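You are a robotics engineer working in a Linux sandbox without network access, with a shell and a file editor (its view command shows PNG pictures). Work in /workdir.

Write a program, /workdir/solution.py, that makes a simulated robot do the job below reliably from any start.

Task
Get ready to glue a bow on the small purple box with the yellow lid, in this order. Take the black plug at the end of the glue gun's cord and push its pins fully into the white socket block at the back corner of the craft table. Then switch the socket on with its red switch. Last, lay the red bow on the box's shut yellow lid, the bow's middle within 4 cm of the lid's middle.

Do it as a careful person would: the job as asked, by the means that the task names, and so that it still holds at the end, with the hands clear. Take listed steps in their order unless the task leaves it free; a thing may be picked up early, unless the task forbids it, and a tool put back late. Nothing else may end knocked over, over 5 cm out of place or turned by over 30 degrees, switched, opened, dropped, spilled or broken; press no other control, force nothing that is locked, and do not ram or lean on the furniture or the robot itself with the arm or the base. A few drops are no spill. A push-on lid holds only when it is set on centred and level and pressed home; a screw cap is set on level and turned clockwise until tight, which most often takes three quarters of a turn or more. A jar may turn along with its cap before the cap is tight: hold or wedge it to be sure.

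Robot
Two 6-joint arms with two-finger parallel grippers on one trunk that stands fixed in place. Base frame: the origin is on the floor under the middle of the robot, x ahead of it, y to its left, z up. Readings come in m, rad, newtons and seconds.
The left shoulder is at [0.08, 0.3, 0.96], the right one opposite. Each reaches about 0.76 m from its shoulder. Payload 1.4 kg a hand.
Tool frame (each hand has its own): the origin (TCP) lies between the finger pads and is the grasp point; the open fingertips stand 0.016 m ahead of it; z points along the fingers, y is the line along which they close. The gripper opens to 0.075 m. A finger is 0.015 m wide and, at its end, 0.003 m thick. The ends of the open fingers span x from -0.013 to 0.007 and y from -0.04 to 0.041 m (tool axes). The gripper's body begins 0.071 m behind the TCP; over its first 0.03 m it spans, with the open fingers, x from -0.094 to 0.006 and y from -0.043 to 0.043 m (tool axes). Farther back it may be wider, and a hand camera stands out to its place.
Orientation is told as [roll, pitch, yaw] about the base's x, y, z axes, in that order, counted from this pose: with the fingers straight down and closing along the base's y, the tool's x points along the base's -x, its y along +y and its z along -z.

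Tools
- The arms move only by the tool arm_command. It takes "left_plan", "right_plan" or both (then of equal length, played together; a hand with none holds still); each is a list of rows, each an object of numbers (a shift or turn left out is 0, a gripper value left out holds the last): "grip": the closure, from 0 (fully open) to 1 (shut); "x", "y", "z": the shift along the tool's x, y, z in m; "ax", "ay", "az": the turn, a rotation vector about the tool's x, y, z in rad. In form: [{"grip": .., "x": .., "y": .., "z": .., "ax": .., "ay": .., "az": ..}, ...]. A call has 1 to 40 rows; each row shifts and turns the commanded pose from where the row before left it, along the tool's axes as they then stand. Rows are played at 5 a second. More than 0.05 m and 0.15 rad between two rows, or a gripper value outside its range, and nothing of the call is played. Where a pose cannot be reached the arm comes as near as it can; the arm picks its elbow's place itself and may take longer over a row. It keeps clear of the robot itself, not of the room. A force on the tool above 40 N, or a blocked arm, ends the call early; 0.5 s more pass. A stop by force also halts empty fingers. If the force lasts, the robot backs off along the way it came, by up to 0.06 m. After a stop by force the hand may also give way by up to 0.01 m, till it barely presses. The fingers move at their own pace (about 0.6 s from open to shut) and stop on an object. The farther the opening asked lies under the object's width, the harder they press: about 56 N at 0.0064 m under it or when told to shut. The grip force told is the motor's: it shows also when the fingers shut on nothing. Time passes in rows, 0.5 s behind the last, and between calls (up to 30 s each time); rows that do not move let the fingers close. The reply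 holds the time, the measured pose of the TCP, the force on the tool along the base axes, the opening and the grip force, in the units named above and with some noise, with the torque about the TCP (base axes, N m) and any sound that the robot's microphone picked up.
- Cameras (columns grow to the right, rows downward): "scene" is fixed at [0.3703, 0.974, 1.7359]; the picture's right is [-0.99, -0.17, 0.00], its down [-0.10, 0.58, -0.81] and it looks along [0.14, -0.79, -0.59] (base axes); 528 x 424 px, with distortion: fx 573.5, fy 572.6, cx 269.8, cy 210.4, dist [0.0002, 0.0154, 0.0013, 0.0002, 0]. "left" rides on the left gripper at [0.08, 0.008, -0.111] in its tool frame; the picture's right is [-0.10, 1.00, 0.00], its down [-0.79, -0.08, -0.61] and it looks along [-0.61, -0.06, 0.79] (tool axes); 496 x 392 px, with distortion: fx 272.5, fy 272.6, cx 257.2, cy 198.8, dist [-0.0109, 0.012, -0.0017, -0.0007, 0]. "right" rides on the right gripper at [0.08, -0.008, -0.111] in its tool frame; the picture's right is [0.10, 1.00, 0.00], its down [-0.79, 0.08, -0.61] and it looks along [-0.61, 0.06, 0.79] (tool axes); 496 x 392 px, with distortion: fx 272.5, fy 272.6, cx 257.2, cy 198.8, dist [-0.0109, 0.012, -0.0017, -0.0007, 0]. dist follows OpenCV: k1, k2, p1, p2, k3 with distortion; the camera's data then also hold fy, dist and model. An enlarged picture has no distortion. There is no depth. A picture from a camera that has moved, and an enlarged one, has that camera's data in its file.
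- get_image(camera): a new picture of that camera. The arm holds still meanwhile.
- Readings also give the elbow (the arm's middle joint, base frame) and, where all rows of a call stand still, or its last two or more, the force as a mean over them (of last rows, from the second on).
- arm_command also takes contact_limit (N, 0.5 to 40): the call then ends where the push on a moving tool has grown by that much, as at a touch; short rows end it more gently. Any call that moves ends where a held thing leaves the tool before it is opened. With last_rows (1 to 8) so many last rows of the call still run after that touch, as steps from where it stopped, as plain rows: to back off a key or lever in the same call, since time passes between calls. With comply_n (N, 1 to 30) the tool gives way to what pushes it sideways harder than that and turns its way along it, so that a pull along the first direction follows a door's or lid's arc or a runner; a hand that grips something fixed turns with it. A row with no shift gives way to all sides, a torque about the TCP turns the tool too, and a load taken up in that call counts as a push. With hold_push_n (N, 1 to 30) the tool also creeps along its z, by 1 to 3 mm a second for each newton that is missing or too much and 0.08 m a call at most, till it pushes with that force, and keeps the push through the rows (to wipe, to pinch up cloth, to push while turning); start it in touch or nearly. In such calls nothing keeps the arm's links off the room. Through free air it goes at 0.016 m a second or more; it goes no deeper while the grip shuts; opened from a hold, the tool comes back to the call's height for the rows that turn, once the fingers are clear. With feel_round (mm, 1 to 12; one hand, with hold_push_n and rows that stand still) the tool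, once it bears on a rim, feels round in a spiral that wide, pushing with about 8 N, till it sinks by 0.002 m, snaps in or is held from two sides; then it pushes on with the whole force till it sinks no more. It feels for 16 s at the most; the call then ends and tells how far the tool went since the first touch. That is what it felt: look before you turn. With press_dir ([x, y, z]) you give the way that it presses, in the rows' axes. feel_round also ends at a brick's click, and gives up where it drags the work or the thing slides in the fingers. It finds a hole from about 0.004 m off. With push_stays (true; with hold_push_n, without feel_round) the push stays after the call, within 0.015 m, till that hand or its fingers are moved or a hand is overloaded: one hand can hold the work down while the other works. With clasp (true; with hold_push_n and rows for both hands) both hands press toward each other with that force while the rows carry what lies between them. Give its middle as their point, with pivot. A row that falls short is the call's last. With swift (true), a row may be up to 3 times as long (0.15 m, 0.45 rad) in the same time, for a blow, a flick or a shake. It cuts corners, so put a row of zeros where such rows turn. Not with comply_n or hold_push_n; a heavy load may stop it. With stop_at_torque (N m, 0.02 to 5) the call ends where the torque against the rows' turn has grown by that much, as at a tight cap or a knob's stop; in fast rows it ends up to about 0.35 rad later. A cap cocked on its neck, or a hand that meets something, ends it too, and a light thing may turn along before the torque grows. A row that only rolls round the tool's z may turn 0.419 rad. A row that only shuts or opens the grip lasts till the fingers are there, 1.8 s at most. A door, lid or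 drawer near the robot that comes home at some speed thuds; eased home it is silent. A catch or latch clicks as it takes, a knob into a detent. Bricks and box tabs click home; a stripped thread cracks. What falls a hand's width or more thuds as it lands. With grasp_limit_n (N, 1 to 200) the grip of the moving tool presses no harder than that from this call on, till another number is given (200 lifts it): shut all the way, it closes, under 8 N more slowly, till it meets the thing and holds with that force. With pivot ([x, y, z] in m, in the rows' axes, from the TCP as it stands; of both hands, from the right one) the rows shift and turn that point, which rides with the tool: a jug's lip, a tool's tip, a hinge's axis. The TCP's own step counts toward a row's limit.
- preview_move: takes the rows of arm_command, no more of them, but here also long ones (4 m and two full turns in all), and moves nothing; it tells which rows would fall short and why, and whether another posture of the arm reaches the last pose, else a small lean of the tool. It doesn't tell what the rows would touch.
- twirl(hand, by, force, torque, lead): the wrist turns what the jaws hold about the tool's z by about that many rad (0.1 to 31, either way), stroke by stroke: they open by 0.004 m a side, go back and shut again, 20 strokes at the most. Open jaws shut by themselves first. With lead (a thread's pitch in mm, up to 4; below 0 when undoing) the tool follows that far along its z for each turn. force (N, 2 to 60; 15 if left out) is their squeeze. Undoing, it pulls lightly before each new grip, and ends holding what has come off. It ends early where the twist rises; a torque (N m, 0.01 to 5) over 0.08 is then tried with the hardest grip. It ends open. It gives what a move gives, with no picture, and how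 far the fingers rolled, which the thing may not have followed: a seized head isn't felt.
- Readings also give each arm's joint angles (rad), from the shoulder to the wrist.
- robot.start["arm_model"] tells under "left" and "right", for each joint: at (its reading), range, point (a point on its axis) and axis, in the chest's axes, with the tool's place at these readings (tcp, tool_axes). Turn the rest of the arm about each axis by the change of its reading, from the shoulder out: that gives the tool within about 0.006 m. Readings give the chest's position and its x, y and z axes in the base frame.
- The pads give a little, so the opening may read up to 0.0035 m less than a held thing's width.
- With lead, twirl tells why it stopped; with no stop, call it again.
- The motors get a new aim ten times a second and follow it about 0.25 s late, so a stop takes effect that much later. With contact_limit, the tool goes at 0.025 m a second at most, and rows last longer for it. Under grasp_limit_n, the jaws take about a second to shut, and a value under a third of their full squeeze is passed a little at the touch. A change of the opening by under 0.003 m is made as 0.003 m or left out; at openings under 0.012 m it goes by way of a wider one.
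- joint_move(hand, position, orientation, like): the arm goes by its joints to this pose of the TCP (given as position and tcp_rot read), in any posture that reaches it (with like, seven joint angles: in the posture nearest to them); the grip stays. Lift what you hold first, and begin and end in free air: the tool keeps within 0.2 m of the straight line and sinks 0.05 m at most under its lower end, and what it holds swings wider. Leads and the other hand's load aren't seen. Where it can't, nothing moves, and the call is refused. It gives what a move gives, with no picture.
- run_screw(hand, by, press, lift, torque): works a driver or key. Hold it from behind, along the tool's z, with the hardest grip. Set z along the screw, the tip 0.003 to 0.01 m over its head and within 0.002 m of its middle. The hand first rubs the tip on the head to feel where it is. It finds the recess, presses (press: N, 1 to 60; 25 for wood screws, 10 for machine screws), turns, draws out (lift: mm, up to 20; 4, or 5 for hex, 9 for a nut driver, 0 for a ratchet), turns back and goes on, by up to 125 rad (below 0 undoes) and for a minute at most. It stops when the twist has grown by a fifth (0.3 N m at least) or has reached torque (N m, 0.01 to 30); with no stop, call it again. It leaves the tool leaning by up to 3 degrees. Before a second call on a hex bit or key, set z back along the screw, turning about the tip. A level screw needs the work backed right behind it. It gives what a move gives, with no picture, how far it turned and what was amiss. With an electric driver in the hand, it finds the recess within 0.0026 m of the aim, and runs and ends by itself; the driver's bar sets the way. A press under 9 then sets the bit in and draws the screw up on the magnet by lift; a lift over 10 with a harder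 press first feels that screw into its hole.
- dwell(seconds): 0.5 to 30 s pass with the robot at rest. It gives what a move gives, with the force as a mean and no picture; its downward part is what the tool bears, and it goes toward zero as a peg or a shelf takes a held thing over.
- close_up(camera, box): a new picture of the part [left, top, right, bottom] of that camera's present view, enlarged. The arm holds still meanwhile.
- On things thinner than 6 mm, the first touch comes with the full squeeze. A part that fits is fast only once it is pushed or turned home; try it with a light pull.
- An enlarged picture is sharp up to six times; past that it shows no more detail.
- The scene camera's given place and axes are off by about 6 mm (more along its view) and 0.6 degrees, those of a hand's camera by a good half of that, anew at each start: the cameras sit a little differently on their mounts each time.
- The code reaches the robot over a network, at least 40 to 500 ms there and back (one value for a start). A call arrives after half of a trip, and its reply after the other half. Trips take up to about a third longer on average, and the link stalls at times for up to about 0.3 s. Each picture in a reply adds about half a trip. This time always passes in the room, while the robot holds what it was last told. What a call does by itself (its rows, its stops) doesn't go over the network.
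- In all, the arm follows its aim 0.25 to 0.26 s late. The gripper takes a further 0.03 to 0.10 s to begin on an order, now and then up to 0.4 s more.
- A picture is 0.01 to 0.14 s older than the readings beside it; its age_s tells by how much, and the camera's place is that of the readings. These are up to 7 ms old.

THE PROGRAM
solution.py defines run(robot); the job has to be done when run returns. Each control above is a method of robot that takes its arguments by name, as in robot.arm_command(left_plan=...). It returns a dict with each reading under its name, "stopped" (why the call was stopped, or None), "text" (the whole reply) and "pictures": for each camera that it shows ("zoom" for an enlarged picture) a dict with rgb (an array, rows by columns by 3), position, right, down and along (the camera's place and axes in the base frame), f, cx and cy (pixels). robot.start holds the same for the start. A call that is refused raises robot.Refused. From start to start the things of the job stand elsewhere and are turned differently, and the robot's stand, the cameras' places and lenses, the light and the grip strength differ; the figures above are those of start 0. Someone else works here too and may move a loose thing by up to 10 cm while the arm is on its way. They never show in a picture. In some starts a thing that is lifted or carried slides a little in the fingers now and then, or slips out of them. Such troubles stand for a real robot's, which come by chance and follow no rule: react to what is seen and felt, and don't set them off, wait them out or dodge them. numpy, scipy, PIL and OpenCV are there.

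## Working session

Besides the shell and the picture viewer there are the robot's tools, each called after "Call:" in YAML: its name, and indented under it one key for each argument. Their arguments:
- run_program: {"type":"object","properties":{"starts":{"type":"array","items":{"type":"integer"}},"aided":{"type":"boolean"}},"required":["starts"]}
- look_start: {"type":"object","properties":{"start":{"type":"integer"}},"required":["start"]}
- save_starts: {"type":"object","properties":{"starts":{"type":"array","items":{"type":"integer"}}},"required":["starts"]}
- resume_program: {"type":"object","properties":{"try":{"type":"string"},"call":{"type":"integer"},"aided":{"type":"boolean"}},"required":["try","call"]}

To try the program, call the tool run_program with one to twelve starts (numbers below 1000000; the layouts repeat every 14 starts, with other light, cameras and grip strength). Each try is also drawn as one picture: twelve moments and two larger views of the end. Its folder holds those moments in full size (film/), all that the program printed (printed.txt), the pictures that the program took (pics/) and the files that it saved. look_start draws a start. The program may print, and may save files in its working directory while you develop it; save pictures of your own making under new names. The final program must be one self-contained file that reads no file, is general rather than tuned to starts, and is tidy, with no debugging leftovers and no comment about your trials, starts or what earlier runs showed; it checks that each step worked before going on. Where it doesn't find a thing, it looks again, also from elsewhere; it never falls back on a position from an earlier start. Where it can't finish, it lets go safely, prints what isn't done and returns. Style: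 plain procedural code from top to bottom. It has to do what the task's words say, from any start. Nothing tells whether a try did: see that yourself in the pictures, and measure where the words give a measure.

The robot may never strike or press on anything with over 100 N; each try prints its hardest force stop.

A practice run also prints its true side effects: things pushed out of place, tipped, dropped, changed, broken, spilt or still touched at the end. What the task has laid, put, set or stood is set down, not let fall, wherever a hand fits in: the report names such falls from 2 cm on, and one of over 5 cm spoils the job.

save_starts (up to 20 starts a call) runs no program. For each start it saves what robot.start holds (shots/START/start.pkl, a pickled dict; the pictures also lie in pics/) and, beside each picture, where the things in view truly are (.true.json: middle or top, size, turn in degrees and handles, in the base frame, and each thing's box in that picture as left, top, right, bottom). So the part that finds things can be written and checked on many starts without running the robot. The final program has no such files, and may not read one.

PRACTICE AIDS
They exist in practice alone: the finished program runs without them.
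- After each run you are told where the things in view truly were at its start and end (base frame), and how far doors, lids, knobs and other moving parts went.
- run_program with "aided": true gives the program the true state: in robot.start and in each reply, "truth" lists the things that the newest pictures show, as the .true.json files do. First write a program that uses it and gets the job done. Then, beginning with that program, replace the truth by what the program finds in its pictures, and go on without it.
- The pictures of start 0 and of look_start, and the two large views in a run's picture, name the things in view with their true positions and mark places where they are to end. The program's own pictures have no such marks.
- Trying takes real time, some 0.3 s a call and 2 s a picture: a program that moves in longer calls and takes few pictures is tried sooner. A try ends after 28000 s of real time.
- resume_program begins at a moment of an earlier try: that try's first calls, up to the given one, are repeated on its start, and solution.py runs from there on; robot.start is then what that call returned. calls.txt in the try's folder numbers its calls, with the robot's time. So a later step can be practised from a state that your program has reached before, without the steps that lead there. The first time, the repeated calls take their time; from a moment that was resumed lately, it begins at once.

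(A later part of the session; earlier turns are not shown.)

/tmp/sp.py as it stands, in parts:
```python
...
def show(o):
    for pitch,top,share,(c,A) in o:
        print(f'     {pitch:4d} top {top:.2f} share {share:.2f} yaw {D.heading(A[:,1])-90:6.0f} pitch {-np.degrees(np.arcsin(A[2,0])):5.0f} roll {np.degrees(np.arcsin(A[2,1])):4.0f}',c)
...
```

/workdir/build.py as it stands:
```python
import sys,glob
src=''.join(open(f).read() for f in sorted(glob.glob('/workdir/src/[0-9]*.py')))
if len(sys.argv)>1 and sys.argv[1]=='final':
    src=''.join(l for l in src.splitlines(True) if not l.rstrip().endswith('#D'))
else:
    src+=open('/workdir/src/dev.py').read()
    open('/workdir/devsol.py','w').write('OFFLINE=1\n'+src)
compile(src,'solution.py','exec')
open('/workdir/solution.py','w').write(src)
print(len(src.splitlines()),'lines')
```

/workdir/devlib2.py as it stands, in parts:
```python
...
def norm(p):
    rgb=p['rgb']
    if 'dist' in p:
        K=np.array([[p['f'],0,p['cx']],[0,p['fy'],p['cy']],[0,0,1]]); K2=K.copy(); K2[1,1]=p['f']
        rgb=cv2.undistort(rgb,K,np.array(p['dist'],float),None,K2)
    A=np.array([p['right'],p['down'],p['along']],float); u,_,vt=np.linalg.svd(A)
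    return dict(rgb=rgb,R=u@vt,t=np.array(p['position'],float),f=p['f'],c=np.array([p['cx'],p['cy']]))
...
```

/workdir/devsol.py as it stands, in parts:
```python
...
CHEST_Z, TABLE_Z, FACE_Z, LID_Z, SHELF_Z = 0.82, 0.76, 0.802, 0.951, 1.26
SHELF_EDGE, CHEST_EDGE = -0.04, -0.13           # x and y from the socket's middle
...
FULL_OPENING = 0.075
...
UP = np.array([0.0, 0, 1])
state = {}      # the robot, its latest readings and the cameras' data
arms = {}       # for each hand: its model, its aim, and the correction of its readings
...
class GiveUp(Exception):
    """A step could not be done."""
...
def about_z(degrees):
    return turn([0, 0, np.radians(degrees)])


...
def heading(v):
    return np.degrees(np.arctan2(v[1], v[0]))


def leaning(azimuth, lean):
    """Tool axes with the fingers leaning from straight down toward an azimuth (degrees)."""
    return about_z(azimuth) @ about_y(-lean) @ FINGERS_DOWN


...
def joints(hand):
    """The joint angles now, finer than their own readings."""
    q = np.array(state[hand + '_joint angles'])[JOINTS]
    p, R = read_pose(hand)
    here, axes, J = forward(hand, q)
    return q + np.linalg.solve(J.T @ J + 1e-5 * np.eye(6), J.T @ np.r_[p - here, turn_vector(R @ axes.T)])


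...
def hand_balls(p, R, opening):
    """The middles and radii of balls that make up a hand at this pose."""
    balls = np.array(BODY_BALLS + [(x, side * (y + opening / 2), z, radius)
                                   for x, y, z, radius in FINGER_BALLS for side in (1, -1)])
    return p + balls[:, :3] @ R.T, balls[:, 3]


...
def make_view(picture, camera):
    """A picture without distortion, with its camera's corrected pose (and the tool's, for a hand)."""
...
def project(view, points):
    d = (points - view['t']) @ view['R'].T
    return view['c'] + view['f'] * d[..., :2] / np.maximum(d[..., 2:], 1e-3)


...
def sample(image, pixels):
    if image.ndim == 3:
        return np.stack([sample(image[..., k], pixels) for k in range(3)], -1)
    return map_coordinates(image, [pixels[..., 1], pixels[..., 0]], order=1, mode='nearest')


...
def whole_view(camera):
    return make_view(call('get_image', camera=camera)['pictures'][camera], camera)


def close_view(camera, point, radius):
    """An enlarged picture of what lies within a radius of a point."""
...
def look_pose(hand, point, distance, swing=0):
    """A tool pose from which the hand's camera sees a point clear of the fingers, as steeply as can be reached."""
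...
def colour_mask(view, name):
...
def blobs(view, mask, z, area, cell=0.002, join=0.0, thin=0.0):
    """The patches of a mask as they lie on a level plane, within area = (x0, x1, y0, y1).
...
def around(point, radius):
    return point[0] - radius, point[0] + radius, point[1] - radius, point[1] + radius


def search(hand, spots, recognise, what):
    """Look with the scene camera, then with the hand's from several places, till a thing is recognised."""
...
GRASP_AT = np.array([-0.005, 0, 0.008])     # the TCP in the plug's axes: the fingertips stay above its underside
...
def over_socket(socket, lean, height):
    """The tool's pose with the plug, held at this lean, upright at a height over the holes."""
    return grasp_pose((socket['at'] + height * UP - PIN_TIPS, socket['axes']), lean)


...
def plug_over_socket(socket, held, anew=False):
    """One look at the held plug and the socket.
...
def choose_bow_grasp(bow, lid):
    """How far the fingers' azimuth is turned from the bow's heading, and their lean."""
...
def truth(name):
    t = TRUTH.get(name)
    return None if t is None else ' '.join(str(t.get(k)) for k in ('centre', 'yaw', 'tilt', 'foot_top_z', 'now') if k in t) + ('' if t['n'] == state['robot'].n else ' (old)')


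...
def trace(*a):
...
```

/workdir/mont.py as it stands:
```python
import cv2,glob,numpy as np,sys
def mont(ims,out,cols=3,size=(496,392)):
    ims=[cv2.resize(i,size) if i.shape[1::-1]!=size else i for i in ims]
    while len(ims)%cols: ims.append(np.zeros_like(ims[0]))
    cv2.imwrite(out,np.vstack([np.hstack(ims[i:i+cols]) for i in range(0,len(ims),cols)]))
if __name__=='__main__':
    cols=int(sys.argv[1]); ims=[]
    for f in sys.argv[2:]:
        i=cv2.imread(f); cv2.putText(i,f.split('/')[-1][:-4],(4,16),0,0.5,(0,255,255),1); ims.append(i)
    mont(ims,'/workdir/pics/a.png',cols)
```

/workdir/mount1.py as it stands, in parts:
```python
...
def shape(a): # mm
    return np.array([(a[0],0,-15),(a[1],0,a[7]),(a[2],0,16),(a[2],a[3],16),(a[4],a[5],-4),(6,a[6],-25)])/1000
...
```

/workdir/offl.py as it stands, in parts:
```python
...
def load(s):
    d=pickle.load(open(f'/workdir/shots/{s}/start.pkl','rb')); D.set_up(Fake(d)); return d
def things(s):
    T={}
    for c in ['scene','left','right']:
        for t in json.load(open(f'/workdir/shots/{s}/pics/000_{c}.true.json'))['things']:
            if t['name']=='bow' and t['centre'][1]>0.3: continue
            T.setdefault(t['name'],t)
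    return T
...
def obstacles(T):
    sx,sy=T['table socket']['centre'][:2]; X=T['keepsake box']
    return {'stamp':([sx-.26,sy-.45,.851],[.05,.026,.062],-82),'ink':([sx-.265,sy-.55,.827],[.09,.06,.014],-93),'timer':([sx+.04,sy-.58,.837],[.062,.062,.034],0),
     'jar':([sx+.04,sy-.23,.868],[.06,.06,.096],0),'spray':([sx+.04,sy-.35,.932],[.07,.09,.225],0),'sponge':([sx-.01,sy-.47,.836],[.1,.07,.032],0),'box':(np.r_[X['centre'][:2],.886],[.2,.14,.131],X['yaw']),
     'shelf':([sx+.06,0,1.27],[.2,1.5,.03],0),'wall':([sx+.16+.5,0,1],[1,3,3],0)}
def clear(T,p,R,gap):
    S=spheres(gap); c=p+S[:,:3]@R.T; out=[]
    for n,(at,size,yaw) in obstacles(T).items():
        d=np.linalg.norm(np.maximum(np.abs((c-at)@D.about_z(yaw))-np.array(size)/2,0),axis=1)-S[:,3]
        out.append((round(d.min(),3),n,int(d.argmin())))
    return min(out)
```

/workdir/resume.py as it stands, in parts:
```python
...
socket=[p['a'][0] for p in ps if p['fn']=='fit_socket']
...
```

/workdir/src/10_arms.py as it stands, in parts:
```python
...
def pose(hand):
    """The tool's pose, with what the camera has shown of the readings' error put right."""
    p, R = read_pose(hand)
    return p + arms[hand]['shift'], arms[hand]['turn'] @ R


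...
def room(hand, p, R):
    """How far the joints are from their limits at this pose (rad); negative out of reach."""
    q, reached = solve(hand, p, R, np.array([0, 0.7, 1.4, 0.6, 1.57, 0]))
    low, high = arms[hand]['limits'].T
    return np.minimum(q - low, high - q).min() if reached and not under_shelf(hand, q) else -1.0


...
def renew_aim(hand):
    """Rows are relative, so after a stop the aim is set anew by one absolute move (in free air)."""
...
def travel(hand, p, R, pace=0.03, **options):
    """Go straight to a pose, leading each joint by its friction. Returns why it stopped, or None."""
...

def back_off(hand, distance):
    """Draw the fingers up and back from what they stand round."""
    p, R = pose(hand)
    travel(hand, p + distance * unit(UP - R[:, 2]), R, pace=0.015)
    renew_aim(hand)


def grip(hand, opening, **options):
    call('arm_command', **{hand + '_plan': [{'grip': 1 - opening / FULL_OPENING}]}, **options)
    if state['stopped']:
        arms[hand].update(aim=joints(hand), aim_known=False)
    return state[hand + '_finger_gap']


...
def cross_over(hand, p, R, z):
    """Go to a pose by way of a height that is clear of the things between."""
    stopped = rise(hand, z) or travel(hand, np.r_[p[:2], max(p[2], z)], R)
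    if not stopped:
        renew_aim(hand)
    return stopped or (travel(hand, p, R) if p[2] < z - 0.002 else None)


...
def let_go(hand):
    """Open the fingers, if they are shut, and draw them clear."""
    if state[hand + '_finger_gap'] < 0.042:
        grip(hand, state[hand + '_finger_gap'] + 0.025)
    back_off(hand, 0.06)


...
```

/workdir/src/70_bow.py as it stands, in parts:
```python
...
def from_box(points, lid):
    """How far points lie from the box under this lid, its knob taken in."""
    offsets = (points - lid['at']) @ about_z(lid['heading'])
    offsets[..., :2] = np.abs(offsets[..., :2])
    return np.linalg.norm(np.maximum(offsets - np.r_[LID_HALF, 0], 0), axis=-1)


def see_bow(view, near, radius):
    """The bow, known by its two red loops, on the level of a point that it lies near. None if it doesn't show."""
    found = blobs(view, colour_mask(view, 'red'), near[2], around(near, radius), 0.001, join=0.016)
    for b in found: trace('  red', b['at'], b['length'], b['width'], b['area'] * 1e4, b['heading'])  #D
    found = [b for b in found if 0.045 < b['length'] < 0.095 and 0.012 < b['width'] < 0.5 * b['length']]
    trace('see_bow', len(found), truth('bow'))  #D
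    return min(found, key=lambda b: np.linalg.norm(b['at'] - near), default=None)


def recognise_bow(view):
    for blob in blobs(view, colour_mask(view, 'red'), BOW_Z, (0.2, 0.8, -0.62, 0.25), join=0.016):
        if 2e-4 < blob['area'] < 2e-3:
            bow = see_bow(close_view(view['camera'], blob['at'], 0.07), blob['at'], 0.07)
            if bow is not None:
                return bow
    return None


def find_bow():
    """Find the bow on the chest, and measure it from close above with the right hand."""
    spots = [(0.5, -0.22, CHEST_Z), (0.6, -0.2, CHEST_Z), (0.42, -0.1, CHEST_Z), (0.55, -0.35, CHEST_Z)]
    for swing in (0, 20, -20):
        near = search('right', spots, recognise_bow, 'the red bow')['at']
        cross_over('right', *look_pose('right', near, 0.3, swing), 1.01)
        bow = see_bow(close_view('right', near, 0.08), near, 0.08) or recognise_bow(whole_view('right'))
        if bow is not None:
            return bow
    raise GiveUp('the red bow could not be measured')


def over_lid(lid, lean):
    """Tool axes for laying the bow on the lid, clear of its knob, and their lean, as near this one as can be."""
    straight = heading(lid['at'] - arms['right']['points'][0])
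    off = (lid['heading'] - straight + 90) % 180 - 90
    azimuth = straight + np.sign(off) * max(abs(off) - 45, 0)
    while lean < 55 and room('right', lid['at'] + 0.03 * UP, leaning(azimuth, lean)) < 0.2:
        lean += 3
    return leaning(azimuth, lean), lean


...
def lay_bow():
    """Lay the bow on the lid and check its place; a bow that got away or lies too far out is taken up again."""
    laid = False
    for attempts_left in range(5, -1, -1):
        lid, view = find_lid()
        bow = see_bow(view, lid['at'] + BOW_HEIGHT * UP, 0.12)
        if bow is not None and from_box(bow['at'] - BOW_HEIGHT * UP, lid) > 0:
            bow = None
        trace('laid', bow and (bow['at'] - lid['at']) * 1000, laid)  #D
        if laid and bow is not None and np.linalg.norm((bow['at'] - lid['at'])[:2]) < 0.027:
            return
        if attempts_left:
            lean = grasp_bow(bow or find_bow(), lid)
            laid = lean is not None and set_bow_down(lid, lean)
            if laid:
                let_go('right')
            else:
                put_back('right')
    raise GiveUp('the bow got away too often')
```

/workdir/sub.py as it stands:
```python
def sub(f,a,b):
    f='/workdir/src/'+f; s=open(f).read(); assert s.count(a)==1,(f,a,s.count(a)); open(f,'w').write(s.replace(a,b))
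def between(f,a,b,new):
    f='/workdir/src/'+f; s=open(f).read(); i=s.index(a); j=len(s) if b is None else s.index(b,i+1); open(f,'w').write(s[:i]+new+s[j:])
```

```bash
cd /workdir && python3 - <<'E'
import cv2,numpy as np
a=cv2.imread('runs/026_start207/film/08_161s.png'); print(a.shape)
b=cv2.imread('runs/026_start207/pics/146_scene.png')
h=a.shape[0]
a=a[int(h*.05):int(h*.55),int(a.shape[1]*.25):int(a.shape[1]*.75)]
h=b.shape[0]
b=b[int(h*.05):int(h*.55),int(b.shape[1]*.25):int(b.shape[1]*.75)]
cv2.imwrite('pics/a.png',np.hstack([cv2.resize(x,(660,530),interpolation=cv2.INTER_CUBIC) for x in (a,b)]))
E
```

```text
(400, 640, 3)
```

View /workdir/pics/a.png

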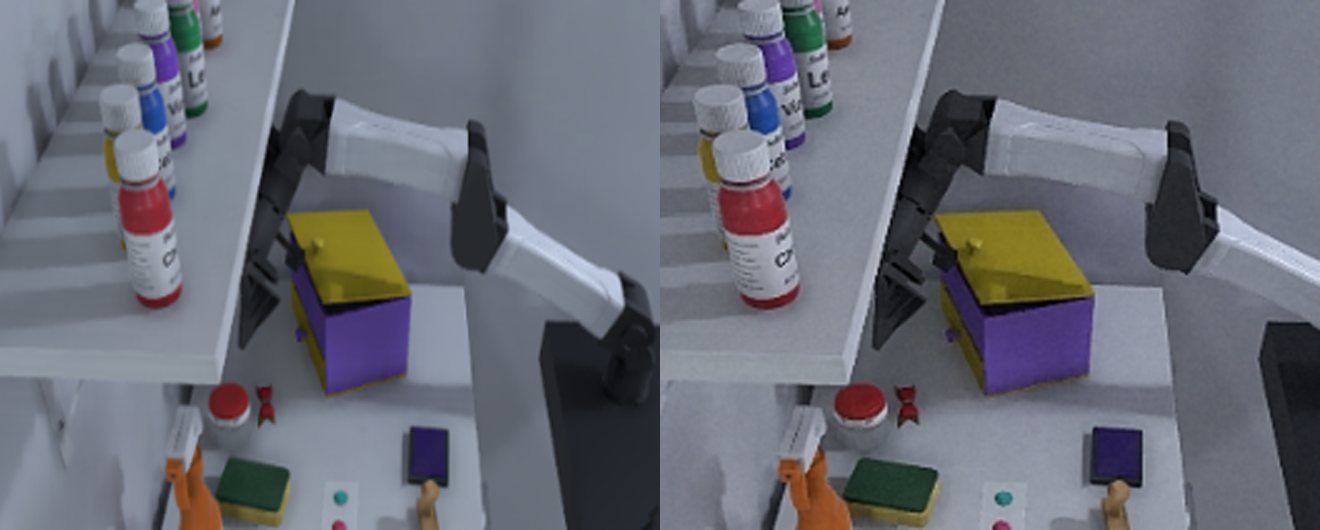

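```bash
cd /workdir && cat offl.py; python3 - <<'E'
import json,glob
seen={}
for f in glob.glob('shots/*/pics/*scene.true.json'):
    J=json.load(open(f)); J=J if isinstance(J,list) else J.get('things',J)
    s=[t for t in J if t['name']=='table socket']
    if not s: continue
    for t in J:
        if t['name'] not in seen:
            seen[t['name']]=1; print(t['name'],[round(a-b,3) for a,b in zip(t['centre'][:2],s[0]['centre'][:2])],t['centre'][2],t.get('size'),t.get('yaw'))
E
```

```text
import json,pickle,numpy as np,cv2,sys
sys.path.insert(0,'/workdir')
import devsol as D
class Fake:
    class Refused(Exception): pass
    n=0
    def __init__(s,start): s.start=start
def load(s):
    d=pickle.load(open(f'/workdir/shots/{s}/start.pkl','rb')); D.set_up(Fake(d)); return d
def things(s):
    T={}
    for c in ['scene','left','right']:
        for t in json.load(open(f'/workdir/shots/{s}/pics/000_{c}.true.json'))['things']:
            if t['name']=='bow' and t['centre'][1]>0.3: continue
            T.setdefault(t['name'],t)
    return T
def spheres(gap):
    S=[(0.08,0,-0.111,0.03),(0.04,0,-0.125,0.015),(-0.045,0,-0.14,0.04),(-0.07,0,-0.21,0.06)]
    for s in (1,-1): S+=[(-0.03,s*(gap/2+0.03),-0.07,0.025),(-0.01,s*(gap/2+0.012),-0.025,0.015),(-0.07,s*0.025,-0.086,0.03)]
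    return np.array(S)
def obstacles(T):
    sx,sy=T['table socket']['centre'][:2]; X=T['keepsake box']
    return {'stamp':([sx-.26,sy-.45,.851],[.05,.026,.062],-82),'ink':([sx-.265,sy-.55,.827],[.09,.06,.014],-93),'timer':([sx+.04,sy-.58,.837],[.062,.062,.034],0),
     'jar':([sx+.04,sy-.23,.868],[.06,.06,.096],0),'spray':([sx+.04,sy-.35,.932],[.07,.09,.225],0),'sponge':([sx-.01,sy-.47,.836],[.1,.07,.032],0),'box':(np.r_[X['centre'][:2],.886],[.2,.14,.131],X['yaw']),
     'shelf':([sx+.06,0,1.27],[.2,1.5,.03],0),'wall':([sx+.16+.5,0,1],[1,3,3],0)}
def clear(T,p,R,gap):
    S=spheres(gap); c=p+S[:,:3]@R.T; out=[]
    for n,(at,size,yaw) in obstacles(T).items():
        d=np.linalg.norm(np.maximum(np.abs((c-at)@D.about_z(yaw))-np.array(size)/2,0),axis=1)-S[:,3]
        out.append((round(d.min(),3),n,int(d.argmin())))
    return min(out)
glue gun plug [-0.195, -0.201] 0.841 [0.036, 0.04, 0.043] -28.0
table socket [0.0, 0.0] 0.791 [0.084, 0.084, 0.022] -90.0
socket switch [0.0, -0.068] 0.803 None None
bow [-0.204, -0.558] 0.825 [0.078, 0.026, 0.011] 95.0
keepsake box [-0.25, -0.801] 0.882 [0.2, 0.14, 0.125] 125.0
keepsake box drawer [-0.235, -0.791] 0.842 None None
stick-on gem [-0.135, -0.48] 0.825 [0.022, 0.022, 0.007] -90.0
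dial [0.04, -0.58] 0.868 None None
kitchen timer [0.04, -0.58] 0.837 [0.062, 0.062, 0.034] -90.0
hot glue stick [-0.14, 0.12] 0.867 None None
backing card [-0.135, -0.457] 0.82 [0.1, 0.05, 0.001] -90.0
keepsake box lid [-0.247, -0.799] 0.948 None None
glue gun cord [-0.403, 0.012] 0.778 None None
top craft chest drawer [-0.178, -0.53] 0.697 None None
sponge [-0.01, -0.47] 0.836 None None
glue gun [-0.14, 0.204] 0.815 [0.164, 0.077, 0.112] 90.0
ink pad [-0.265, -0.55] 0.827 [0.09, 0.06, 0.014] -93.0
rubber stamp [-0.26, -0.45] 0.851 [0.05, 0.026, 0.062] -82.0
glue gun trigger [-0.14, 0.197] 0.807 None None
bead jar lid [0.04, -0.23] 0.909 [0.051, 0.051, 0.015] -90.0
bead jar [0.04, -0.23] 0.866 [0.06, 0.06, 0.093] -90.0
```

```bash
cd /workdir && cat > /tmp/bowsim.py <<'E'
import sys,collections
from offl import *
rng=np.random.default_rng(0)
def dist(c,o):
    at,size,yaw=o
    return np.linalg.norm(np.maximum(np.abs((c-at)@D.about_z(yaw))-np.array(size)/2,0),axis=-1)
def cyl(c,at,r,top):
    return np.hypot(np.maximum(np.linalg.norm((c-at)[...,:2],axis=-1)-r,0),np.maximum(c[...,2]-top,0))
cnt=collections.Counter(); N=0; rows=[]
for s in range(14):
    load(s); T=things(s); O=obstacles(T); sx,sy=T['table socket']['centre'][:2]; D.state['shelf_x']=sx-0.04
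    lid=dict(at=np.r_[T['keepsake box lid']['centre'][:2],D.LID_Z],heading=T['keepsake box']['yaw'])
    def ds(c):
        d={n:dist(c,O[n]) for n in ('stamp','ink','sponge','box','spray','wall')}
        d['timer']=cyl(c,np.array([sx+.04,sy-.58,0]),.031,.88); d['jar']=cyl(c,np.array([sx+.04,sy-.23,0]),.03,.917)
        return d
    k=0
    while k<int(sys.argv[1]):
        a=rng.uniform(0,6.283); r=rng.uniform(.04,.1)*(k>0)
        at=np.r_[np.array(T['bow']['centre'][:2])+r*np.array([np.cos(a),np.sin(a)]),D.BOW_Z]; h=T['bow']['yaw']
        pts=at+np.array([[x,y,0] for x in (-.039,0,.039) for y in (-.013,.013)])@D.about_z(h).T
        if k and (min(v.min() for v in ds(pts).values())<0.008 or at[0]<sx-.33 or at[0]>sx+.09 or ds(at)['box']<0.06): continue
        k+=1; N+=1
        try: skew,lean=D.choose_bow_grasp(dict(at=at,heading=h),lid)
        except D.GiveUp: cnt['none']+=1; rows.append((s,at.round(3),'none')); continue
        R=D.leaning(h+skew,lean); p=at-D.BOW_HEIGHT*D.UP-R@D.FINGERTIP
        c,rad=D.hand_balls(p,R,D.BOW_OPENING)
        for n,v in ds(c).items():
            m=(v-rad).min()
            if m<0.003: cnt[n+(' deep' if m<-0.004 else '')]+=1; rows.append((s,k,(at[:2]-[sx,sy]).round(3),n,round(m,3),int((v-rad).argmin()),round(h+skew),lean))
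print(N,cnt)
for r in rows[:40]: print(*r)
E
time PYTHONPATH=.:$PYTHONPATH python3 /tmp/bowsim.py 20
```

```text
280 Counter({'stamp': 5, 'sponge': 4, 'timer': 3, 'sponge deep': 2, 'ink': 2, 'timer deep': 2})
1 4 [-0.061 -0.526] sponge -0.005 9 -18 30
1 17 [-0.054 -0.543] sponge -0.0 13 -18 30
4 4 [-0.057 -0.549] sponge -0.002 13 -35 40
4 7 [-0.128 -0.667] ink -0.0 0 -55 45
4 16 [-0.009 -0.61 ] timer -0.004 11 -35 45
5 11 [-0.03  -0.573] timer -0.001 12 48 25
6 3 [-0.2   -0.637] stamp -0.002 0 291 35
6 6 [-0.21  -0.644] stamp -0.001 0 291 40
6 11 [-0.165 -0.662] ink -0.003 0 291 45
8 4 [-0.001 -0.626] timer -0.007 11 -44 45
8 15 [-0.071 -0.542] sponge -0.004 13 -54 45
9 20 [-0.056 -0.535] sponge 0.0 13 -8 20
11 9 [-0.183 -0.6  ] stamp -0.001 0 -68 25
11 13 [-0.016 -0.6  ] timer -0.008 11 -58 40
12 9 [-0.186 -0.619] stamp 0.002 0 282 35
12 13 [-0.189 -0.624] stamp -0.001 0 282 35
12 15 [-0.073 -0.535] sponge 0.0 13 302 20
12 16 [-0.016 -0.582] timer -0.003 11 302 45
real	5m1.873s
user	4m57.035s
sys	0m0.267s
```

```bash
cd /workdir && cat > /tmp/waist.py <<'E'
import glob,json
from offl import *
from mont import mont
def waist(view,b):
    u=(b['points']-b['at'])@D.about_z(b['heading'])[:,0]
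    red=D.sample(D.colour_mask(view,'red').astype(np.float32),D.project(view,b['points']))>0.5
    w=np.histogram(u[red]/b['length'],np.linspace(-0.45,0.45,16))[0]
    return w[4:11].min()/max(1,min(w[:6].max(),w[9:].max()))
res=[]
for f in sorted(glob.glob('runs/02[1-7]_*/probes.pkl')):
    for p in pickle.load(open(f,'rb')):
        if p['fn']=='see_bow' and p['out'] is not None:
            v=dict(p['view'],rgb=p['view']['rgb'].astype(np.float32)); b=p['out']
            px=D.project(v,b['points']); edge=min(px.min(),(np.array(v['rgb'].shape[1::-1])-px).min())
            res.append((waist(v,b),f[5:-11],p['n'],v['camera'],round(b['length'],3),round(b['width'],3),round(edge),p['view']['rgb']))
res.sort(key=lambda r:-r[0]); print(len(res),np.percentile([r[0] for r in res],[50,90,99]))
for r in res[:12]: print(*r[:7])
print(sorted((r[6],r[1],r[2]) for r in res)[:10])
mont([np.ascontiguousarray(r[7][...,::-1]) for r in res[:10]],'pics/a.png',5,(330,261))
# the false one
load(11)
for n in ('138_zoom','136_zoom','154_zoom','156_zoom'):
    j=json.load(open(f'runs/026_start207/pics/{n}.json')); j['rgb']=cv2.imread(f'runs/026_start207/pics/{n}.png')[...,::-1]
    v=D.make_view(j,'x')
    for b in D.blobs(v,D.colour_mask(v,'red'),D.BOW_Z,D.around([.66,-.23],.12),0.001,join=0.016): print(n,b['at'],b['length'],b['width'],waist(v,b))
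E
PYTHONPATH=.:$PYTHONPATH python3 /tmp/waist.py
```

```text
290 [0.0357 0.1138 0.5133]
0.5904761904761905 021_start78 118 right 0.082 0.026 156
0.5747126436781609 027_start204 128 right 0.076 0.023 157
0.5222222222222223 027_start204 145 right 0.078 0.021 160
0.5121951219512195 024_start106 123 right 0.07 0.021 147
0.49504950495049505 021_start78 102 right 0.076 0.025 146
0.49473684210526314 025_start118 128 right 0.082 0.019 159
0.4625 024_start106 139 right 0.07 0.021 157
0.44565217391304346 027_start204 112 right 0.074 0.022 125
0.4024390243902439 023_start92 207 right 0.063 0.022 157
0.3902439024390244 024_start106 107 right 0.065 0.022 137
0.3875 023_start92 174 right 0.06 0.023 131
0.37037037037037035 023_start92 190 right 0.062 0.022 155
[(39, '025_start118', 113), (52, '024_start106', 95), (62, '022_start84', 282), (71, '022_start93', 276), (71, '025_start112', 93), (71, '027_start201', 147), (76, '021_start81', 135), (77, '021_start78', 91), (77, '025_start110', 107), (78, '022_start96', 182)]
138_zoom [ 0.6311 -0.2652  0.827 ] 0.028750568499725866 0.022571217365252128 0.5365853658536586
138_zoom [ 0.695 -0.217  0.827] 0.03829944195106347 0.018719650262103968 0.6
138_zoom [ 0.7511 -0.2077  0.827 ] 0.06876368684410537 0.04345340763594201 0.9836956521739131
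136_zoom [ 0.6311 -0.2651  0.827 ] 0.028697899154965206 0.022640330335977368 0.85
136_zoom [ 0.695  -0.2177  0.827 ] 0.03718912463037167 0.016141013675125233 0.16666666666666666
136_zoom [ 0.7549 -0.2043  0.827 ] 0.06985110028975701 0.05082938054925023 0.9777777777777777
154_zoom [ 0.6313 -0.2713  0.827 ] 0.0440798046929203 0.022323070834499893 0.06779661016949153
154_zoom [ 0.6937 -0.2187  0.827 ] 0.036489277823218993 0.01697383384249095 0.2
154_zoom [ 0.7542 -0.2081  0.827 ] 0.06464565551576422 0.052279350663641 0.9811320754716981
156_zoom [ 0.6313 -0.2715  0.827 ] 0.04401286481450617 0.022131550593959944 0.03389830508474576
156_zoom [ 0.6944 -0.2167  0.827 ] 0.03887859329530174 0.01916668682133431 0.14285714285714285
156_zoom [ 0.7485 -0.2107  0.827 ] 0.06410543407279756 0.040909895077378584 0.9634146341463414
```

View /workdir/pics/a.png

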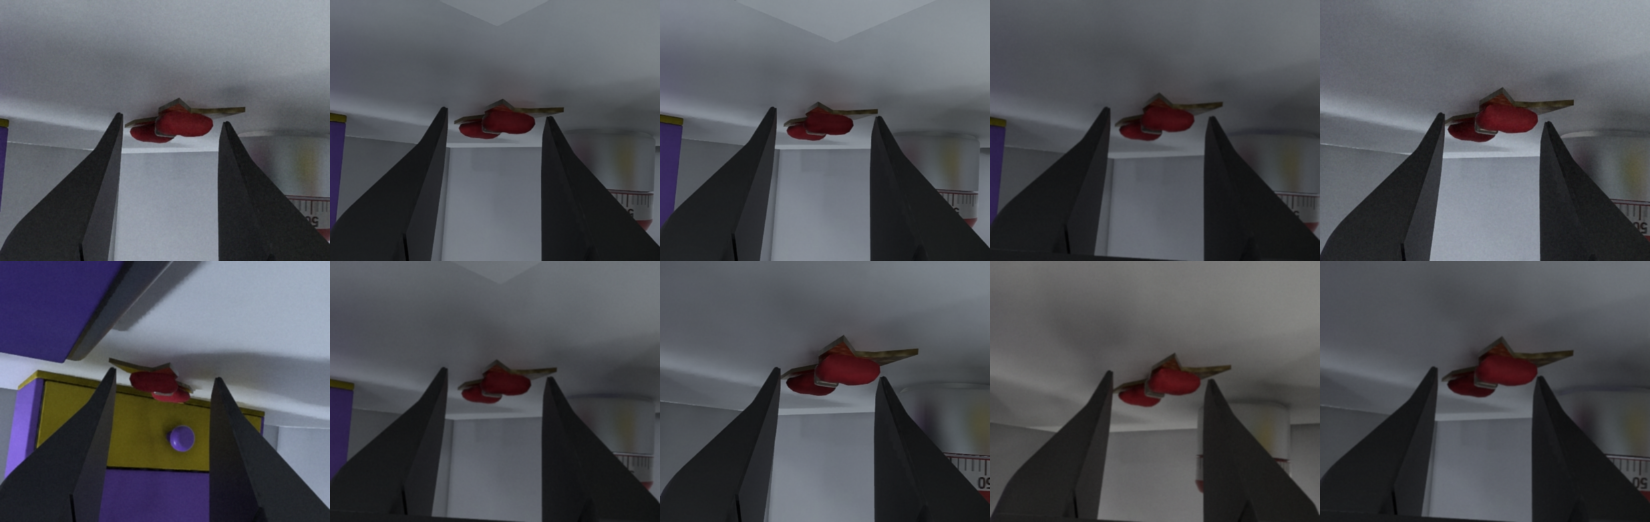

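```bash
cd /workdir && cat > /tmp/waist2.py <<'E'
import glob,json
from offl import *
def feats(view,b):
    u=(b['points']-b['at'])@D.about_z(b['heading'])[:,0]
    red=D.sample(D.colour_mask(view,'red').astype(np.float32),D.project(view,b['points']))>0.5
    w=np.histogram(u[red]/b['length'],np.linspace(-0.45,0.45,16))[0]
    return np.round([w[4:11].min()/max(1,min(w[:6].max(),w[9:].max())), red.sum()*1e-2, min((red&(u>0)).sum(),(red&(u<0)).sum())*1e-2,b['length']*100,b['width']*100],2)
res=[]
for f in sorted(glob.glob('runs/02[1-7]_*/probes.pkl')):
    for p in pickle.load(open(f,'rb')):
        if p['fn']=='see_bow' and p['out'] is not None:
            v=dict(p['view'],rgb=p['view']['rgb'].astype(np.float32)); b=p['out']
            res.append(feats(v,b))
print(np.percentile(res,[0,1,5,50,95,100],axis=0))
load(11)
for n in ('138_zoom','136_zoom','154_zoom','156_zoom'):
    j=json.load(open(f'runs/026_start207/pics/{n}.json')); j['rgb']=cv2.imread(f'runs/026_start207/pics/{n}.png')[...,::-1]
    v=D.make_view(j,'x')
    for area in (D.around([.66,-.23],.12),D.around([.631,-.265],.07),D.around([.635,-.26],.08)):
      for b in D.blobs(v,D.colour_mask(v,'red'),D.BOW_Z,area,0.001,join=0.016): print(n,b['at'],feats(v,b))
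E
PYTHONPATH=.:$PYTHONPATH python3 /tmp/waist2.py
```

```text
[[ 0.      8.16    3.7     5.41    1.72  ]
 [ 0.      8.2967  3.84    5.44    1.8178]
 [ 0.      8.489   3.99    5.5245  1.86  ]
 [ 0.04    9.77    4.73    5.9     2.04  ]
 [ 0.2475 12.4265  5.78    6.71    2.281 ]
 [ 0.59   18.99    8.91    8.19    2.64  ]]
138_zoom [ 0.6311 -0.2652  0.827 ] [0.54 5.58 2.18 2.88 2.26]
138_zoom [ 0.695 -0.217  0.827] [0.6  1.07 0.44 3.83 1.87]
138_zoom [ 0.7511 -0.2077  0.827 ] [ 0.98 29.77 14.78  6.88  4.35]
138_zoom [ 0.6311 -0.2652  0.827 ] [0.54 5.58 2.18 2.88 2.26]
138_zoom [ 0.6965 -0.214   0.827 ] [0.33 0.92 0.43 2.91 1.69]
138_zoom [ 0.6311 -0.2652  0.827 ] [0.54 5.58 2.18 2.88 2.26]
138_zoom [ 0.6958 -0.2182  0.827 ] [0.67 1.1  0.45 4.34 1.91]
136_zoom [ 0.6311 -0.2651  0.827 ] [0.85 5.6  2.23 2.87 2.26]
136_zoom [ 0.695  -0.2177  0.827 ] [0.17 0.85 0.33 3.72 1.61]
136_zoom [ 0.7549 -0.2043  0.827 ] [ 0.98 35.85 17.76  6.99  5.08]
136_zoom [ 0.6311 -0.2651  0.827 ] [0.85 5.6  2.23 2.87 2.26]
136_zoom [ 0.6967 -0.2138  0.827 ] [0.5  0.76 0.35 2.98 1.59]
136_zoom [ 0.6311 -0.2651  0.827 ] [0.85 5.6  2.23 2.87 2.26]
136_zoom [ 0.695  -0.2177  0.827 ] [0.17 0.85 0.33 3.72 1.61]
154_zoom [ 0.6313 -0.2713  0.827 ] [0.07 7.79 3.11 4.41 2.23]
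154_zoom [ 0.6937 -0.2187  0.827 ] [0.2  0.79 0.31 3.65 1.7 ]
154_zoom [ 0.7542 -0.2081  0.827 ] [ 0.98 34.08 17.01  6.46  5.23]
154_zoom [ 0.6313 -0.2713  0.827 ] [0.07 7.79 3.11 4.41 2.23]
154_zoom [ 0.6963 -0.2149  0.827 ] [0.25 0.73 0.32 3.15 1.7 ]
154_zoom [ 0.6313 -0.2713  0.827 ] [0.07 7.79 3.11 4.41 2.23]
154_zoom [ 0.6937 -0.2187  0.827 ] [0.2  0.79 0.31 3.65 1.7 ]
156_zoom [ 0.6313 -0.2715  0.827 ] [0.03 7.75 3.1  4.4  2.21]
156_zoom [ 0.6944 -0.2167  0.827 ] [0.14 1.13 0.47 3.89 1.92]
156_zoom [ 0.7485 -0.2107  0.827 ] [ 0.96 26.15 12.93  6.41  4.09]
156_zoom [ 0.6313 -0.2715  0.827 ] [0.03 7.75 3.1  4.4  2.21]
156_zoom [ 0.6963 -0.2151  0.827 ] [0.   0.98 0.45 3.12 1.63]
156_zoom [ 0.6313 -0.2715  0.827 ] [0.03 7.75 3.1  4.4  2.21]
156_zoom [ 0.6944 -0.2167  0.827 ] [0.14 1.13 0.47 3.89 1.92]
156_zoom [ 0.7119 -0.2439  0.827 ] [0.   0.04 0.02 0.65 0.18]
```

```bash
cd /workdir && cat > /tmp/t2.py <<'E'
from sub import sub, between
between('70_bow.py','def see_bow(','def recognise_bow(','''def has_two_loops(view, red, blob):
    """Whether a patch is full of red toward both ends and narrow between them."""
    points = blob['points'][sample(red.astype(np.float32), project(view, blob['points'])) > 0.5]
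    along = (points - blob['at']) @ about_z(blob['heading'])[:, 0] / blob['length']
    widths = np.histogram(along, np.linspace(-0.45, 0.45, 16))[0]
    loop = min((along < 0).sum(), (along > 0).sum()) * blob['area'] / len(blob['points'])
    return loop > 2.5e-4 and widths[4:11].min() < 0.8 * min(widths[:6].max(), widths[9:].max())


def see_bow(view, near, radius):
    """The bow, known by its two red loops, on the level of a point that it lies near. None if it doesn't show."""
    red = colour_mask(view, 'red')
    found = blobs(view, red, near[2], around(near, radius), 0.001, join=0.016)
    for b in found: trace('  red', b['at'], b['length'], b['width'], b['area'] * 1e4, b['heading'])  #D
    found = [b for b in found
             if 0.045 < b['length'] < 0.095 and 0.012 < b['width'] < 0.5 * b['length'] and has_two_loops(view, red, b)]
    trace('see_bow', len(found), truth('bow'))  #D
    return min(found, key=lambda b: np.linalg.norm(b['at'] - near), default=None)


''')
between('70_bow.py','def find_bow(','def over_lid(','''def bow_look_poses(bow, lid):
    """Poses from which the right hand may look at the bow; first those where the box is not in the way."""
    ends = bow['at'] + np.outer([-0.035, 0.035], about_z(bow['heading'])[:, 0])

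    def hindrance(p, R):
        balls, radii = hand_balls(p, R, FULL_OPENING)
        sight = np.linspace(ends, p + R @ arms['right']['lens'], 30)
        return -min(from_box(sight, lid).min(), (from_box(balls, lid) - radii).min() - 0.02, 0.01)

    poses = [look_pose('right', bow['at'], 0.3, swing) for swing in (0, 20, -20, 40, -40)]
    return sorted(poses, key=lambda look: hindrance(*look))


def find_bow(lid):
    """Find the bow on the chest, and measure it from close above with the right hand."""
    spots = [(0.5, -0.22, CHEST_Z), (0.6, -0.2, CHEST_Z), (0.42, -0.1, CHEST_Z), (0.55, -0.35, CHEST_Z)]
    for attempt in range(4):
        near = search('right', spots, recognise_bow, 'the red bow')
        cross_over('right', *bow_look_poses(near, lid)[attempt], 1.01)
        bow = see_bow(close_view('right', near['at'], 0.08), near['at'], 0.08) or recognise_bow(whole_view('right'))
        if bow is not None:
            return bow
    raise GiveUp('the red bow could not be measured')


''')
sub('70_bow.py','bow or find_bow()','bow or find_bow(lid)')
between('10_arms.py','def back_off(','def grip(','')
sub('10_arms.py','''    """Open the fingers, if they are shut, and draw them clear."""''','''    """Open the fingers, if they are shut, and lift them clear."""''')
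sub('10_arms.py','''    back_off(hand, 0.06)
''','''    p, R = pose(hand)
    travel(hand, p + 0.06 * UP, R, pace=0.015)
    renew_aim(hand)
''')
E
PYTHONPATH=.:$PYTHONPATH python3 /tmp/t2.py && python3 build.py && grep -n back_off src/*
cat > /tmp/looksim.py <<'E'
import sys,collections
from offl import *
rng=np.random.default_rng(0)
def dist(c,o):
    at,size,yaw=o
    return np.linalg.norm(np.maximum(np.abs((c-at)@D.about_z(yaw))-np.array(size)/2,0),axis=-1)
rows=[];N=0
for s in range(14):
    load(s); T=things(s); O=obstacles(T); sx,sy=T['table socket']['centre'][:2]; D.state['shelf_x']=sx-0.04
    lid=dict(at=np.r_[T['keepsake box lid']['centre'][:2],D.LID_Z],heading=T['keepsake box']['yaw'])
    k=0
    while k<15:
        a=rng.uniform(0,6.283); r=rng.uniform(.04,.1)*(k>0)
        at=np.r_[np.array(T['bow']['centre'][:2])+r*np.array([np.cos(a),np.sin(a)]),D.BOW_Z]; h=T['bow']['yaw']
        pts=at+np.array([[x,y,0] for x in (-.039,0,.039) for y in (-.013,.013)])@D.about_z(h).T
        if k and (min(dist(pts,O[n]).min() for n in O)<0.005 or at[0]<sx-.33 or at[0]>sx+.09 or dist(at,O['box'])<0.06): continue
        k+=1; N+=1
        P=D.bow_look_poses(dict(at=at,heading=h),lid)
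        out=[]
        for p,R in P[:4]:
            c,rad=D.hand_balls(p,R,.075)
            sight=D.from_box(np.linspace(pts,p+R@D.arms['right']['lens'],30),lid).min()
            out.append((round(D.heading(R[:,1])-90-D.heading(at-D.arms['right']['points'][0])),round(sight,3),*min((round((dist(c,O[n])-rad).min(),3),n) for n in O),round(D.room('right',p,R),2)))
        if out[0][0] or out[0][1]<0.003 or min(o[2] for o in out)<0.015: rows.append((s,k,(at[:2]-[sx,sy]).round(3),out[0],min(o[2:4] for o in out)))
print(N,len(rows))
for r in rows[:45]: print(str(r).replace('np.float64',''))
E
PYTHONPATH=.:$PYTHONPATH python3 /tmp/looksim.py
```

```text
1457 lines
210 47
(0, 4, array([-0.141, -0.637]), (-20, (0.055), (0.052), 'box', (0.64)), ((0.009), 'box'))
(0, 5, array([-0.131, -0.633]), (-20, (0.06), (0.056), 'box', (0.63)), ((0.01), 'box'))
(0, 6, array([-0.163, -0.65 ]), (-20, (0.038), (0.041), 'box', (0.65)), ((0.009), 'box'))
(0, 7, array([-0.11 , -0.655]), (-20, (0.042), (0.042), 'box', (0.6)), ((0.009), 'box'))
(1, 11, array([-0.06 , -0.602]), (-20, (0.044), (0.042), 'box', (0.51)), ((0.009), 'box'))
(1, 13, array([-0.036, -0.624]), (-40, (0.04), (0.055), 'box', (0.33)), ((0.009), 'box'))
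(2, 4, array([-0.089, -0.599]), (0, (0.054), (0.037), 'box', (0.69)), ((0.011), 'box'))
(2, 11, array([-0.069, -0.596]), (0, (0.056), (0.034), 'box', (0.68)), ((0.01), 'box'))
(3, 3, array([-0.195, -0.616]), (-20, (0.036), (0.059), 'box', (0.63)), ((0.01), 'box'))
(3, 5, array([-0.152, -0.606]), (-20, (0.061), (0.054), 'box', (0.65)), ((0.027), 'box'))
(3, 6, array([-0.139, -0.619]), (-20, (0.057), (0.046), 'box', (0.65)), ((0.028), 'box'))
(3, 8, array([-0.169, -0.6  ]), (-20, (0.059), (0.059), 'box', (0.65)), ((0.028), 'box'))
(4, 2, array([-0.011, -0.672]), (-20, (0.06), (0.046), 'box', (0.26)), ((0.019), 'box'))
(4, 3, array([ 0.014, -0.668]), (-20, (0.073), (0.053), 'box', (0.32)), ((0.024), 'box'))
(4, 6, array([-0.006, -0.68 ]), (-20, (0.056), (0.04), 'box', (0.18)), ((0.014), 'box'))
(4, 10, array([-0.037, -0.688]), (-40, (0.055), (0.057), 'shelf', (0.08)), ((0.01), 'box'))
(4, 11, array([-0.029, -0.693]), (-40, (0.057), (0.062), 'box', (0.29)), ((0.01), 'box'))
(4, 14, array([-0.027, -0.654]), (-20, (0.068), (0.058), 'box', (0.4)), ((0.027), 'box'))
(4, 15, array([-0.041, -0.68 ]), (-20, (0.042), (0.036), 'box', (0.46)), ((0.012), 'box'))
(5, 5, array([-0.123, -0.655]), (-20, (0.043), (0.047), 'box', (0.65)), ((0.009), 'box'))
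(5, 15, array([-0.156, -0.646]), (-20, (0.042), (0.059), 'box', (0.65)), ((0.009), 'box'))
(6, 5, array([-0.182, -0.654]), (-20, (0.023), (0.051), 'box', (0.59)), ((0.009), 'box'))
(6, 6, array([-0.191, -0.644]), (0, (0.028), (0.032), 'box', (0.62)), ((0.01), 'box'))
(6, 13, array([-0.165, -0.659]), (-20, (0.021), (0.043), 'box', (0.61)), ((0.009), 'box'))
(8, 2, array([ 0.009, -0.662]), (-40, (0.061), (0.06), 'box', (0.39)), ((0.015), 'box'))
(8, 4, array([-0.008, -0.662]), (-40, (0.048), (0.052), 'box', (0.33)), ((0.01), 'box'))
(8, 5, array([ 0.   , -0.663]), (-40, (0.054), (0.053), 'box', (0.22)), ((0.012), 'box'))
(8, 6, array([-0.022, -0.636]), (-20, (0.037), (0.032), 'box', (0.38)), ((0.01), 'box'))
(8, 7, array([-0.045, -0.635]), (-40, (0.04), (0.061), 'box', (0.18)), ((0.01), 'box'))
(8, 10, array([-0.028, -0.682]), (-40, (0.023), (0.03), 'box', (0.28)), ((0.01), 'box'))
(8, 11, array([-0.097, -0.599]), (-20, (0.04), (0.05), 'box', (0.58)), ((0.01), 'box'))
(8, 12, array([-0.035, -0.639]), (-40, (0.043), (0.063), 'box', (0.32)), ((0.01), 'box'))
(8, 15, array([-0.133, -0.608]), (-20, (0.027), (0.038), 'box', (0.62)), ((0.01), 'box'))
(9, 3, array([-0.173, -0.618]), (-20, (0.058), (0.049), 'box', (0.64)), ((0.01), 'box'))
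(9, 4, array([-0.178, -0.586]), (0, (0.064), (0.039), 'box', (0.7)), ((0.014), 'box'))
(9, 8, array([-0.133, -0.604]), (-20, (0.082), (0.052), 'box', (0.65)), ((0.012), 'box'))
(11, 1, array([-0.093, -0.584]), (0, (0.021), (0.036), 'box', (0.69)), ((0.011), 'box'))
(11, 7, array([-0.035, -0.613]), (-40, (0.034), (0.057), 'box', (0.34)), ((0.01), 'box'))
(11, 10, array([-0.032, -0.614]), (-40, (0.035), (0.055), 'box', (0.34)), ((0.01), 'box'))
(11, 11, array([-0.039, -0.625]), (-40, (0.022), (0.05), 'box', (0.36)), ((0.01), 'box'))
(11, 12, array([-0.01 , -0.581]), (-20, (0.053), (0.045), 'box', (0.5)), ((0.024), 'box'))
(11, 13, array([-0.042, -0.582]), (-20, (0.04), (0.053), 'box', (0.57)), ((0.017), 'box'))
(11, 15, array([-0.02 , -0.627]), (-40, (0.035), (0.042), 'box', (0.3)), ((0.01), 'box'))
(12, 4, array([-0.172, -0.6  ]), (0, (0.046), (0.039), 'box', (0.7)), ((0.014), 'box'))
(12, 11, array([-0.061, -0.597]), (0, (0.039), (0.033), 'box', (0.67)), ((0.011), 'box'))
```

```bash
cd /workdir && cat > /tmp/t3.py <<'E'
from sub import sub, between
between('70_bow.py','def bow_look_poses(','def find_bow(','''def bow_look_poses(bow, lid):
    """Poses above the box's height for a look at the bow; first those where the box does not hide it."""
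    ends = bow['at'] + np.outer([-0.035, 0.035], about_z(bow['heading'])[:, 0])
    poses = [look_pose('right', bow['at'], 0.3, swing) for swing in (0, 20, -20, 40, -40)]
    poses = [(np.maximum(p, [-1, -1, 1.01]), R) for p, R in poses]

    def hidden(look):
        eye = look[0] + look[1] @ arms['right']['lens']
        return from_box(np.linspace(ends, eye, 30), lid).min() < 0.015

    return sorted(poses, key=hidden)


''')
sub('70_bow.py','How far points lie from the box under this lid, its knob taken in.','How far points lie from the box under this lid.')
sub('70_bow.py','(np.maximum(p, [-1, -1, 1.01]), R)','(np.r_[p[:2], max(p[2], 1.01)], R)')
E
PYTHONPATH=.:$PYTHONPATH python3 /tmp/t3.py && python3 build.py && sed -i 's/if out\[0\]\[0\] or out\[0\]\[1\]<0.003 or min(o\[2\] for o in out)<0.015/if out[0][1]<0.008 or out[0][4]<0.05 or min(o[2] for o in out)<0.03/' /tmp/looksim.py && PYTHONPATH=.:$PYTHONPATH python3 /tmp/looksim.py | head -30; grep -E "choice|held|tips" runs/027_start201/trace.txt | head -5; sed -n 83,88p runs/026_start201/calls.txt
```

```text
1457 lines
210 15
(2, 12, array([-0.043, -0.556]), (0, (0.087), (0.072), 'shelf', (0.48)), ((0.028), 'shelf'))
(4, 2, array([-0.011, -0.672]), (0, (0.029), (0.041), 'shelf', -1.0), ((0.031), 'shelf'))
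(4, 3, array([ 0.014, -0.668]), (0, (0.035), (0.042), 'shelf', -1.0), ((0.03), 'shelf'))
(4, 4, array([-0.018, -0.647]), (0, (0.048), (0.048), 'shelf', -1.0), ((0.036), 'shelf'))
(4, 5, array([-0.019, -0.603]), (0, (0.083), (0.048), 'shelf', -1.0), ((0.033), 'shelf'))
(4, 6, array([-0.006, -0.68 ]), (0, (0.023), (0.036), 'shelf', -1.0), ((0.027), 'shelf'))
(8, 2, array([ 0.009, -0.662]), (-20, (0.03), (0.038), 'shelf', -1.0), ((0.022), 'shelf'))
(8, 4, array([-0.008, -0.662]), (-20, (0.023), (0.031), 'shelf', -1.0), ((0.031), 'shelf'))
(8, 5, array([ 0.   , -0.663]), (-20, (0.026), (0.023), 'shelf', -1.0), ((0.023), 'shelf'))
(8, 6, array([-0.022, -0.636]), (0, (0.013), (0.048), 'box', -1.0), ((0.043), 'shelf'))
(8, 10, array([-0.028, -0.682]), (-40, (0.023), (0.044), 'shelf', -1.0), ((0.044), 'shelf'))
(10, 1, array([-0.05 , -0.551]), (0, (0.121), (0.074), 'shelf', (0.53)), ((0.021), 'shelf'))
(11, 11, array([-0.039, -0.625]), (-40, (0.022), (0.046), 'shelf', -1.0), ((0.046), 'shelf'))
(11, 12, array([-0.01 , -0.581]), (0, (0.027), (0.04), 'shelf', -1.0), ((0.022), 'shelf'))
(11, 15, array([-0.02 , -0.627]), (-20, (0.012), (0.045), 'shelf', -1.0), ((0.026), 'shelf'))
#22 choice 0 36 None
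#40 held 0.820 [-0.3 0.3 9.5] [0.590 -0.534 -0.372] -144.000
#40 tips [-5.9 -3.6 49.8] [0.299 1.080 -0.358] true [-6 -4 50.5] yaw -91 tilt 2 lag [-4.1 10.9 -20.8 4.9 -5.6 -7.2]
#42 held 0.750 [-0.2 0.3 9.3] [0.616 0.113 -0.485] -144.535
#42 tips [-4.7 -0.6 14.6] [-0.105 1.145 -0.327] true [-4 0 15.5] yaw -91 tilt 2 lag [-3.1 7.3 7.5 -13.4 -5.1 -2.2]
83 142.2 s arm_command
84 143.8 s arm_command
85 147.5 s arm_command
86 149.7 s arm_command
87 150.0 s close_up
88 154.6 s arm_command
```

```bash
cd /workdir && python3 resume.py 027_start201 40 <<'E'
state['shelf_x'] = socket['at'][0] + SHELF_EDGE
arms['left'].update(aim=joints('left'), aim_known=False); renew_aim('left')
p, R = pose('left')
lean = round(np.degrees(np.arccos(-R[2, 2])) / 3) * 3
print('lean', lean, p)
held = (leaning(0, lean).T @ -GRASP_AT, leaning(0, lean).T)
p, R = over_socket(socket, lean, 0.06)
def look():
    plug_over_socket(socket, held, True); whole_view('scene')
look()
travel('left', p + [0, 0, 0.1], R); travel('left', p, R); look()
travel('left', p + [0, 0, 0.1], R); travel('left', p + [-0.02, -0.1, 0.08], R); travel('left', p + [-0.02, -0.09, 0.0], R); whole_view('scene'); travel('left', p, R); look()
travel('left', p + [0, 0, 0.1], R); travel('left', p + [-0.02, 0.1, 0.08], R); whole_view('scene'); travel('left', p, R); look()
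E
```

```text
1457 lines
arms from call 40
```

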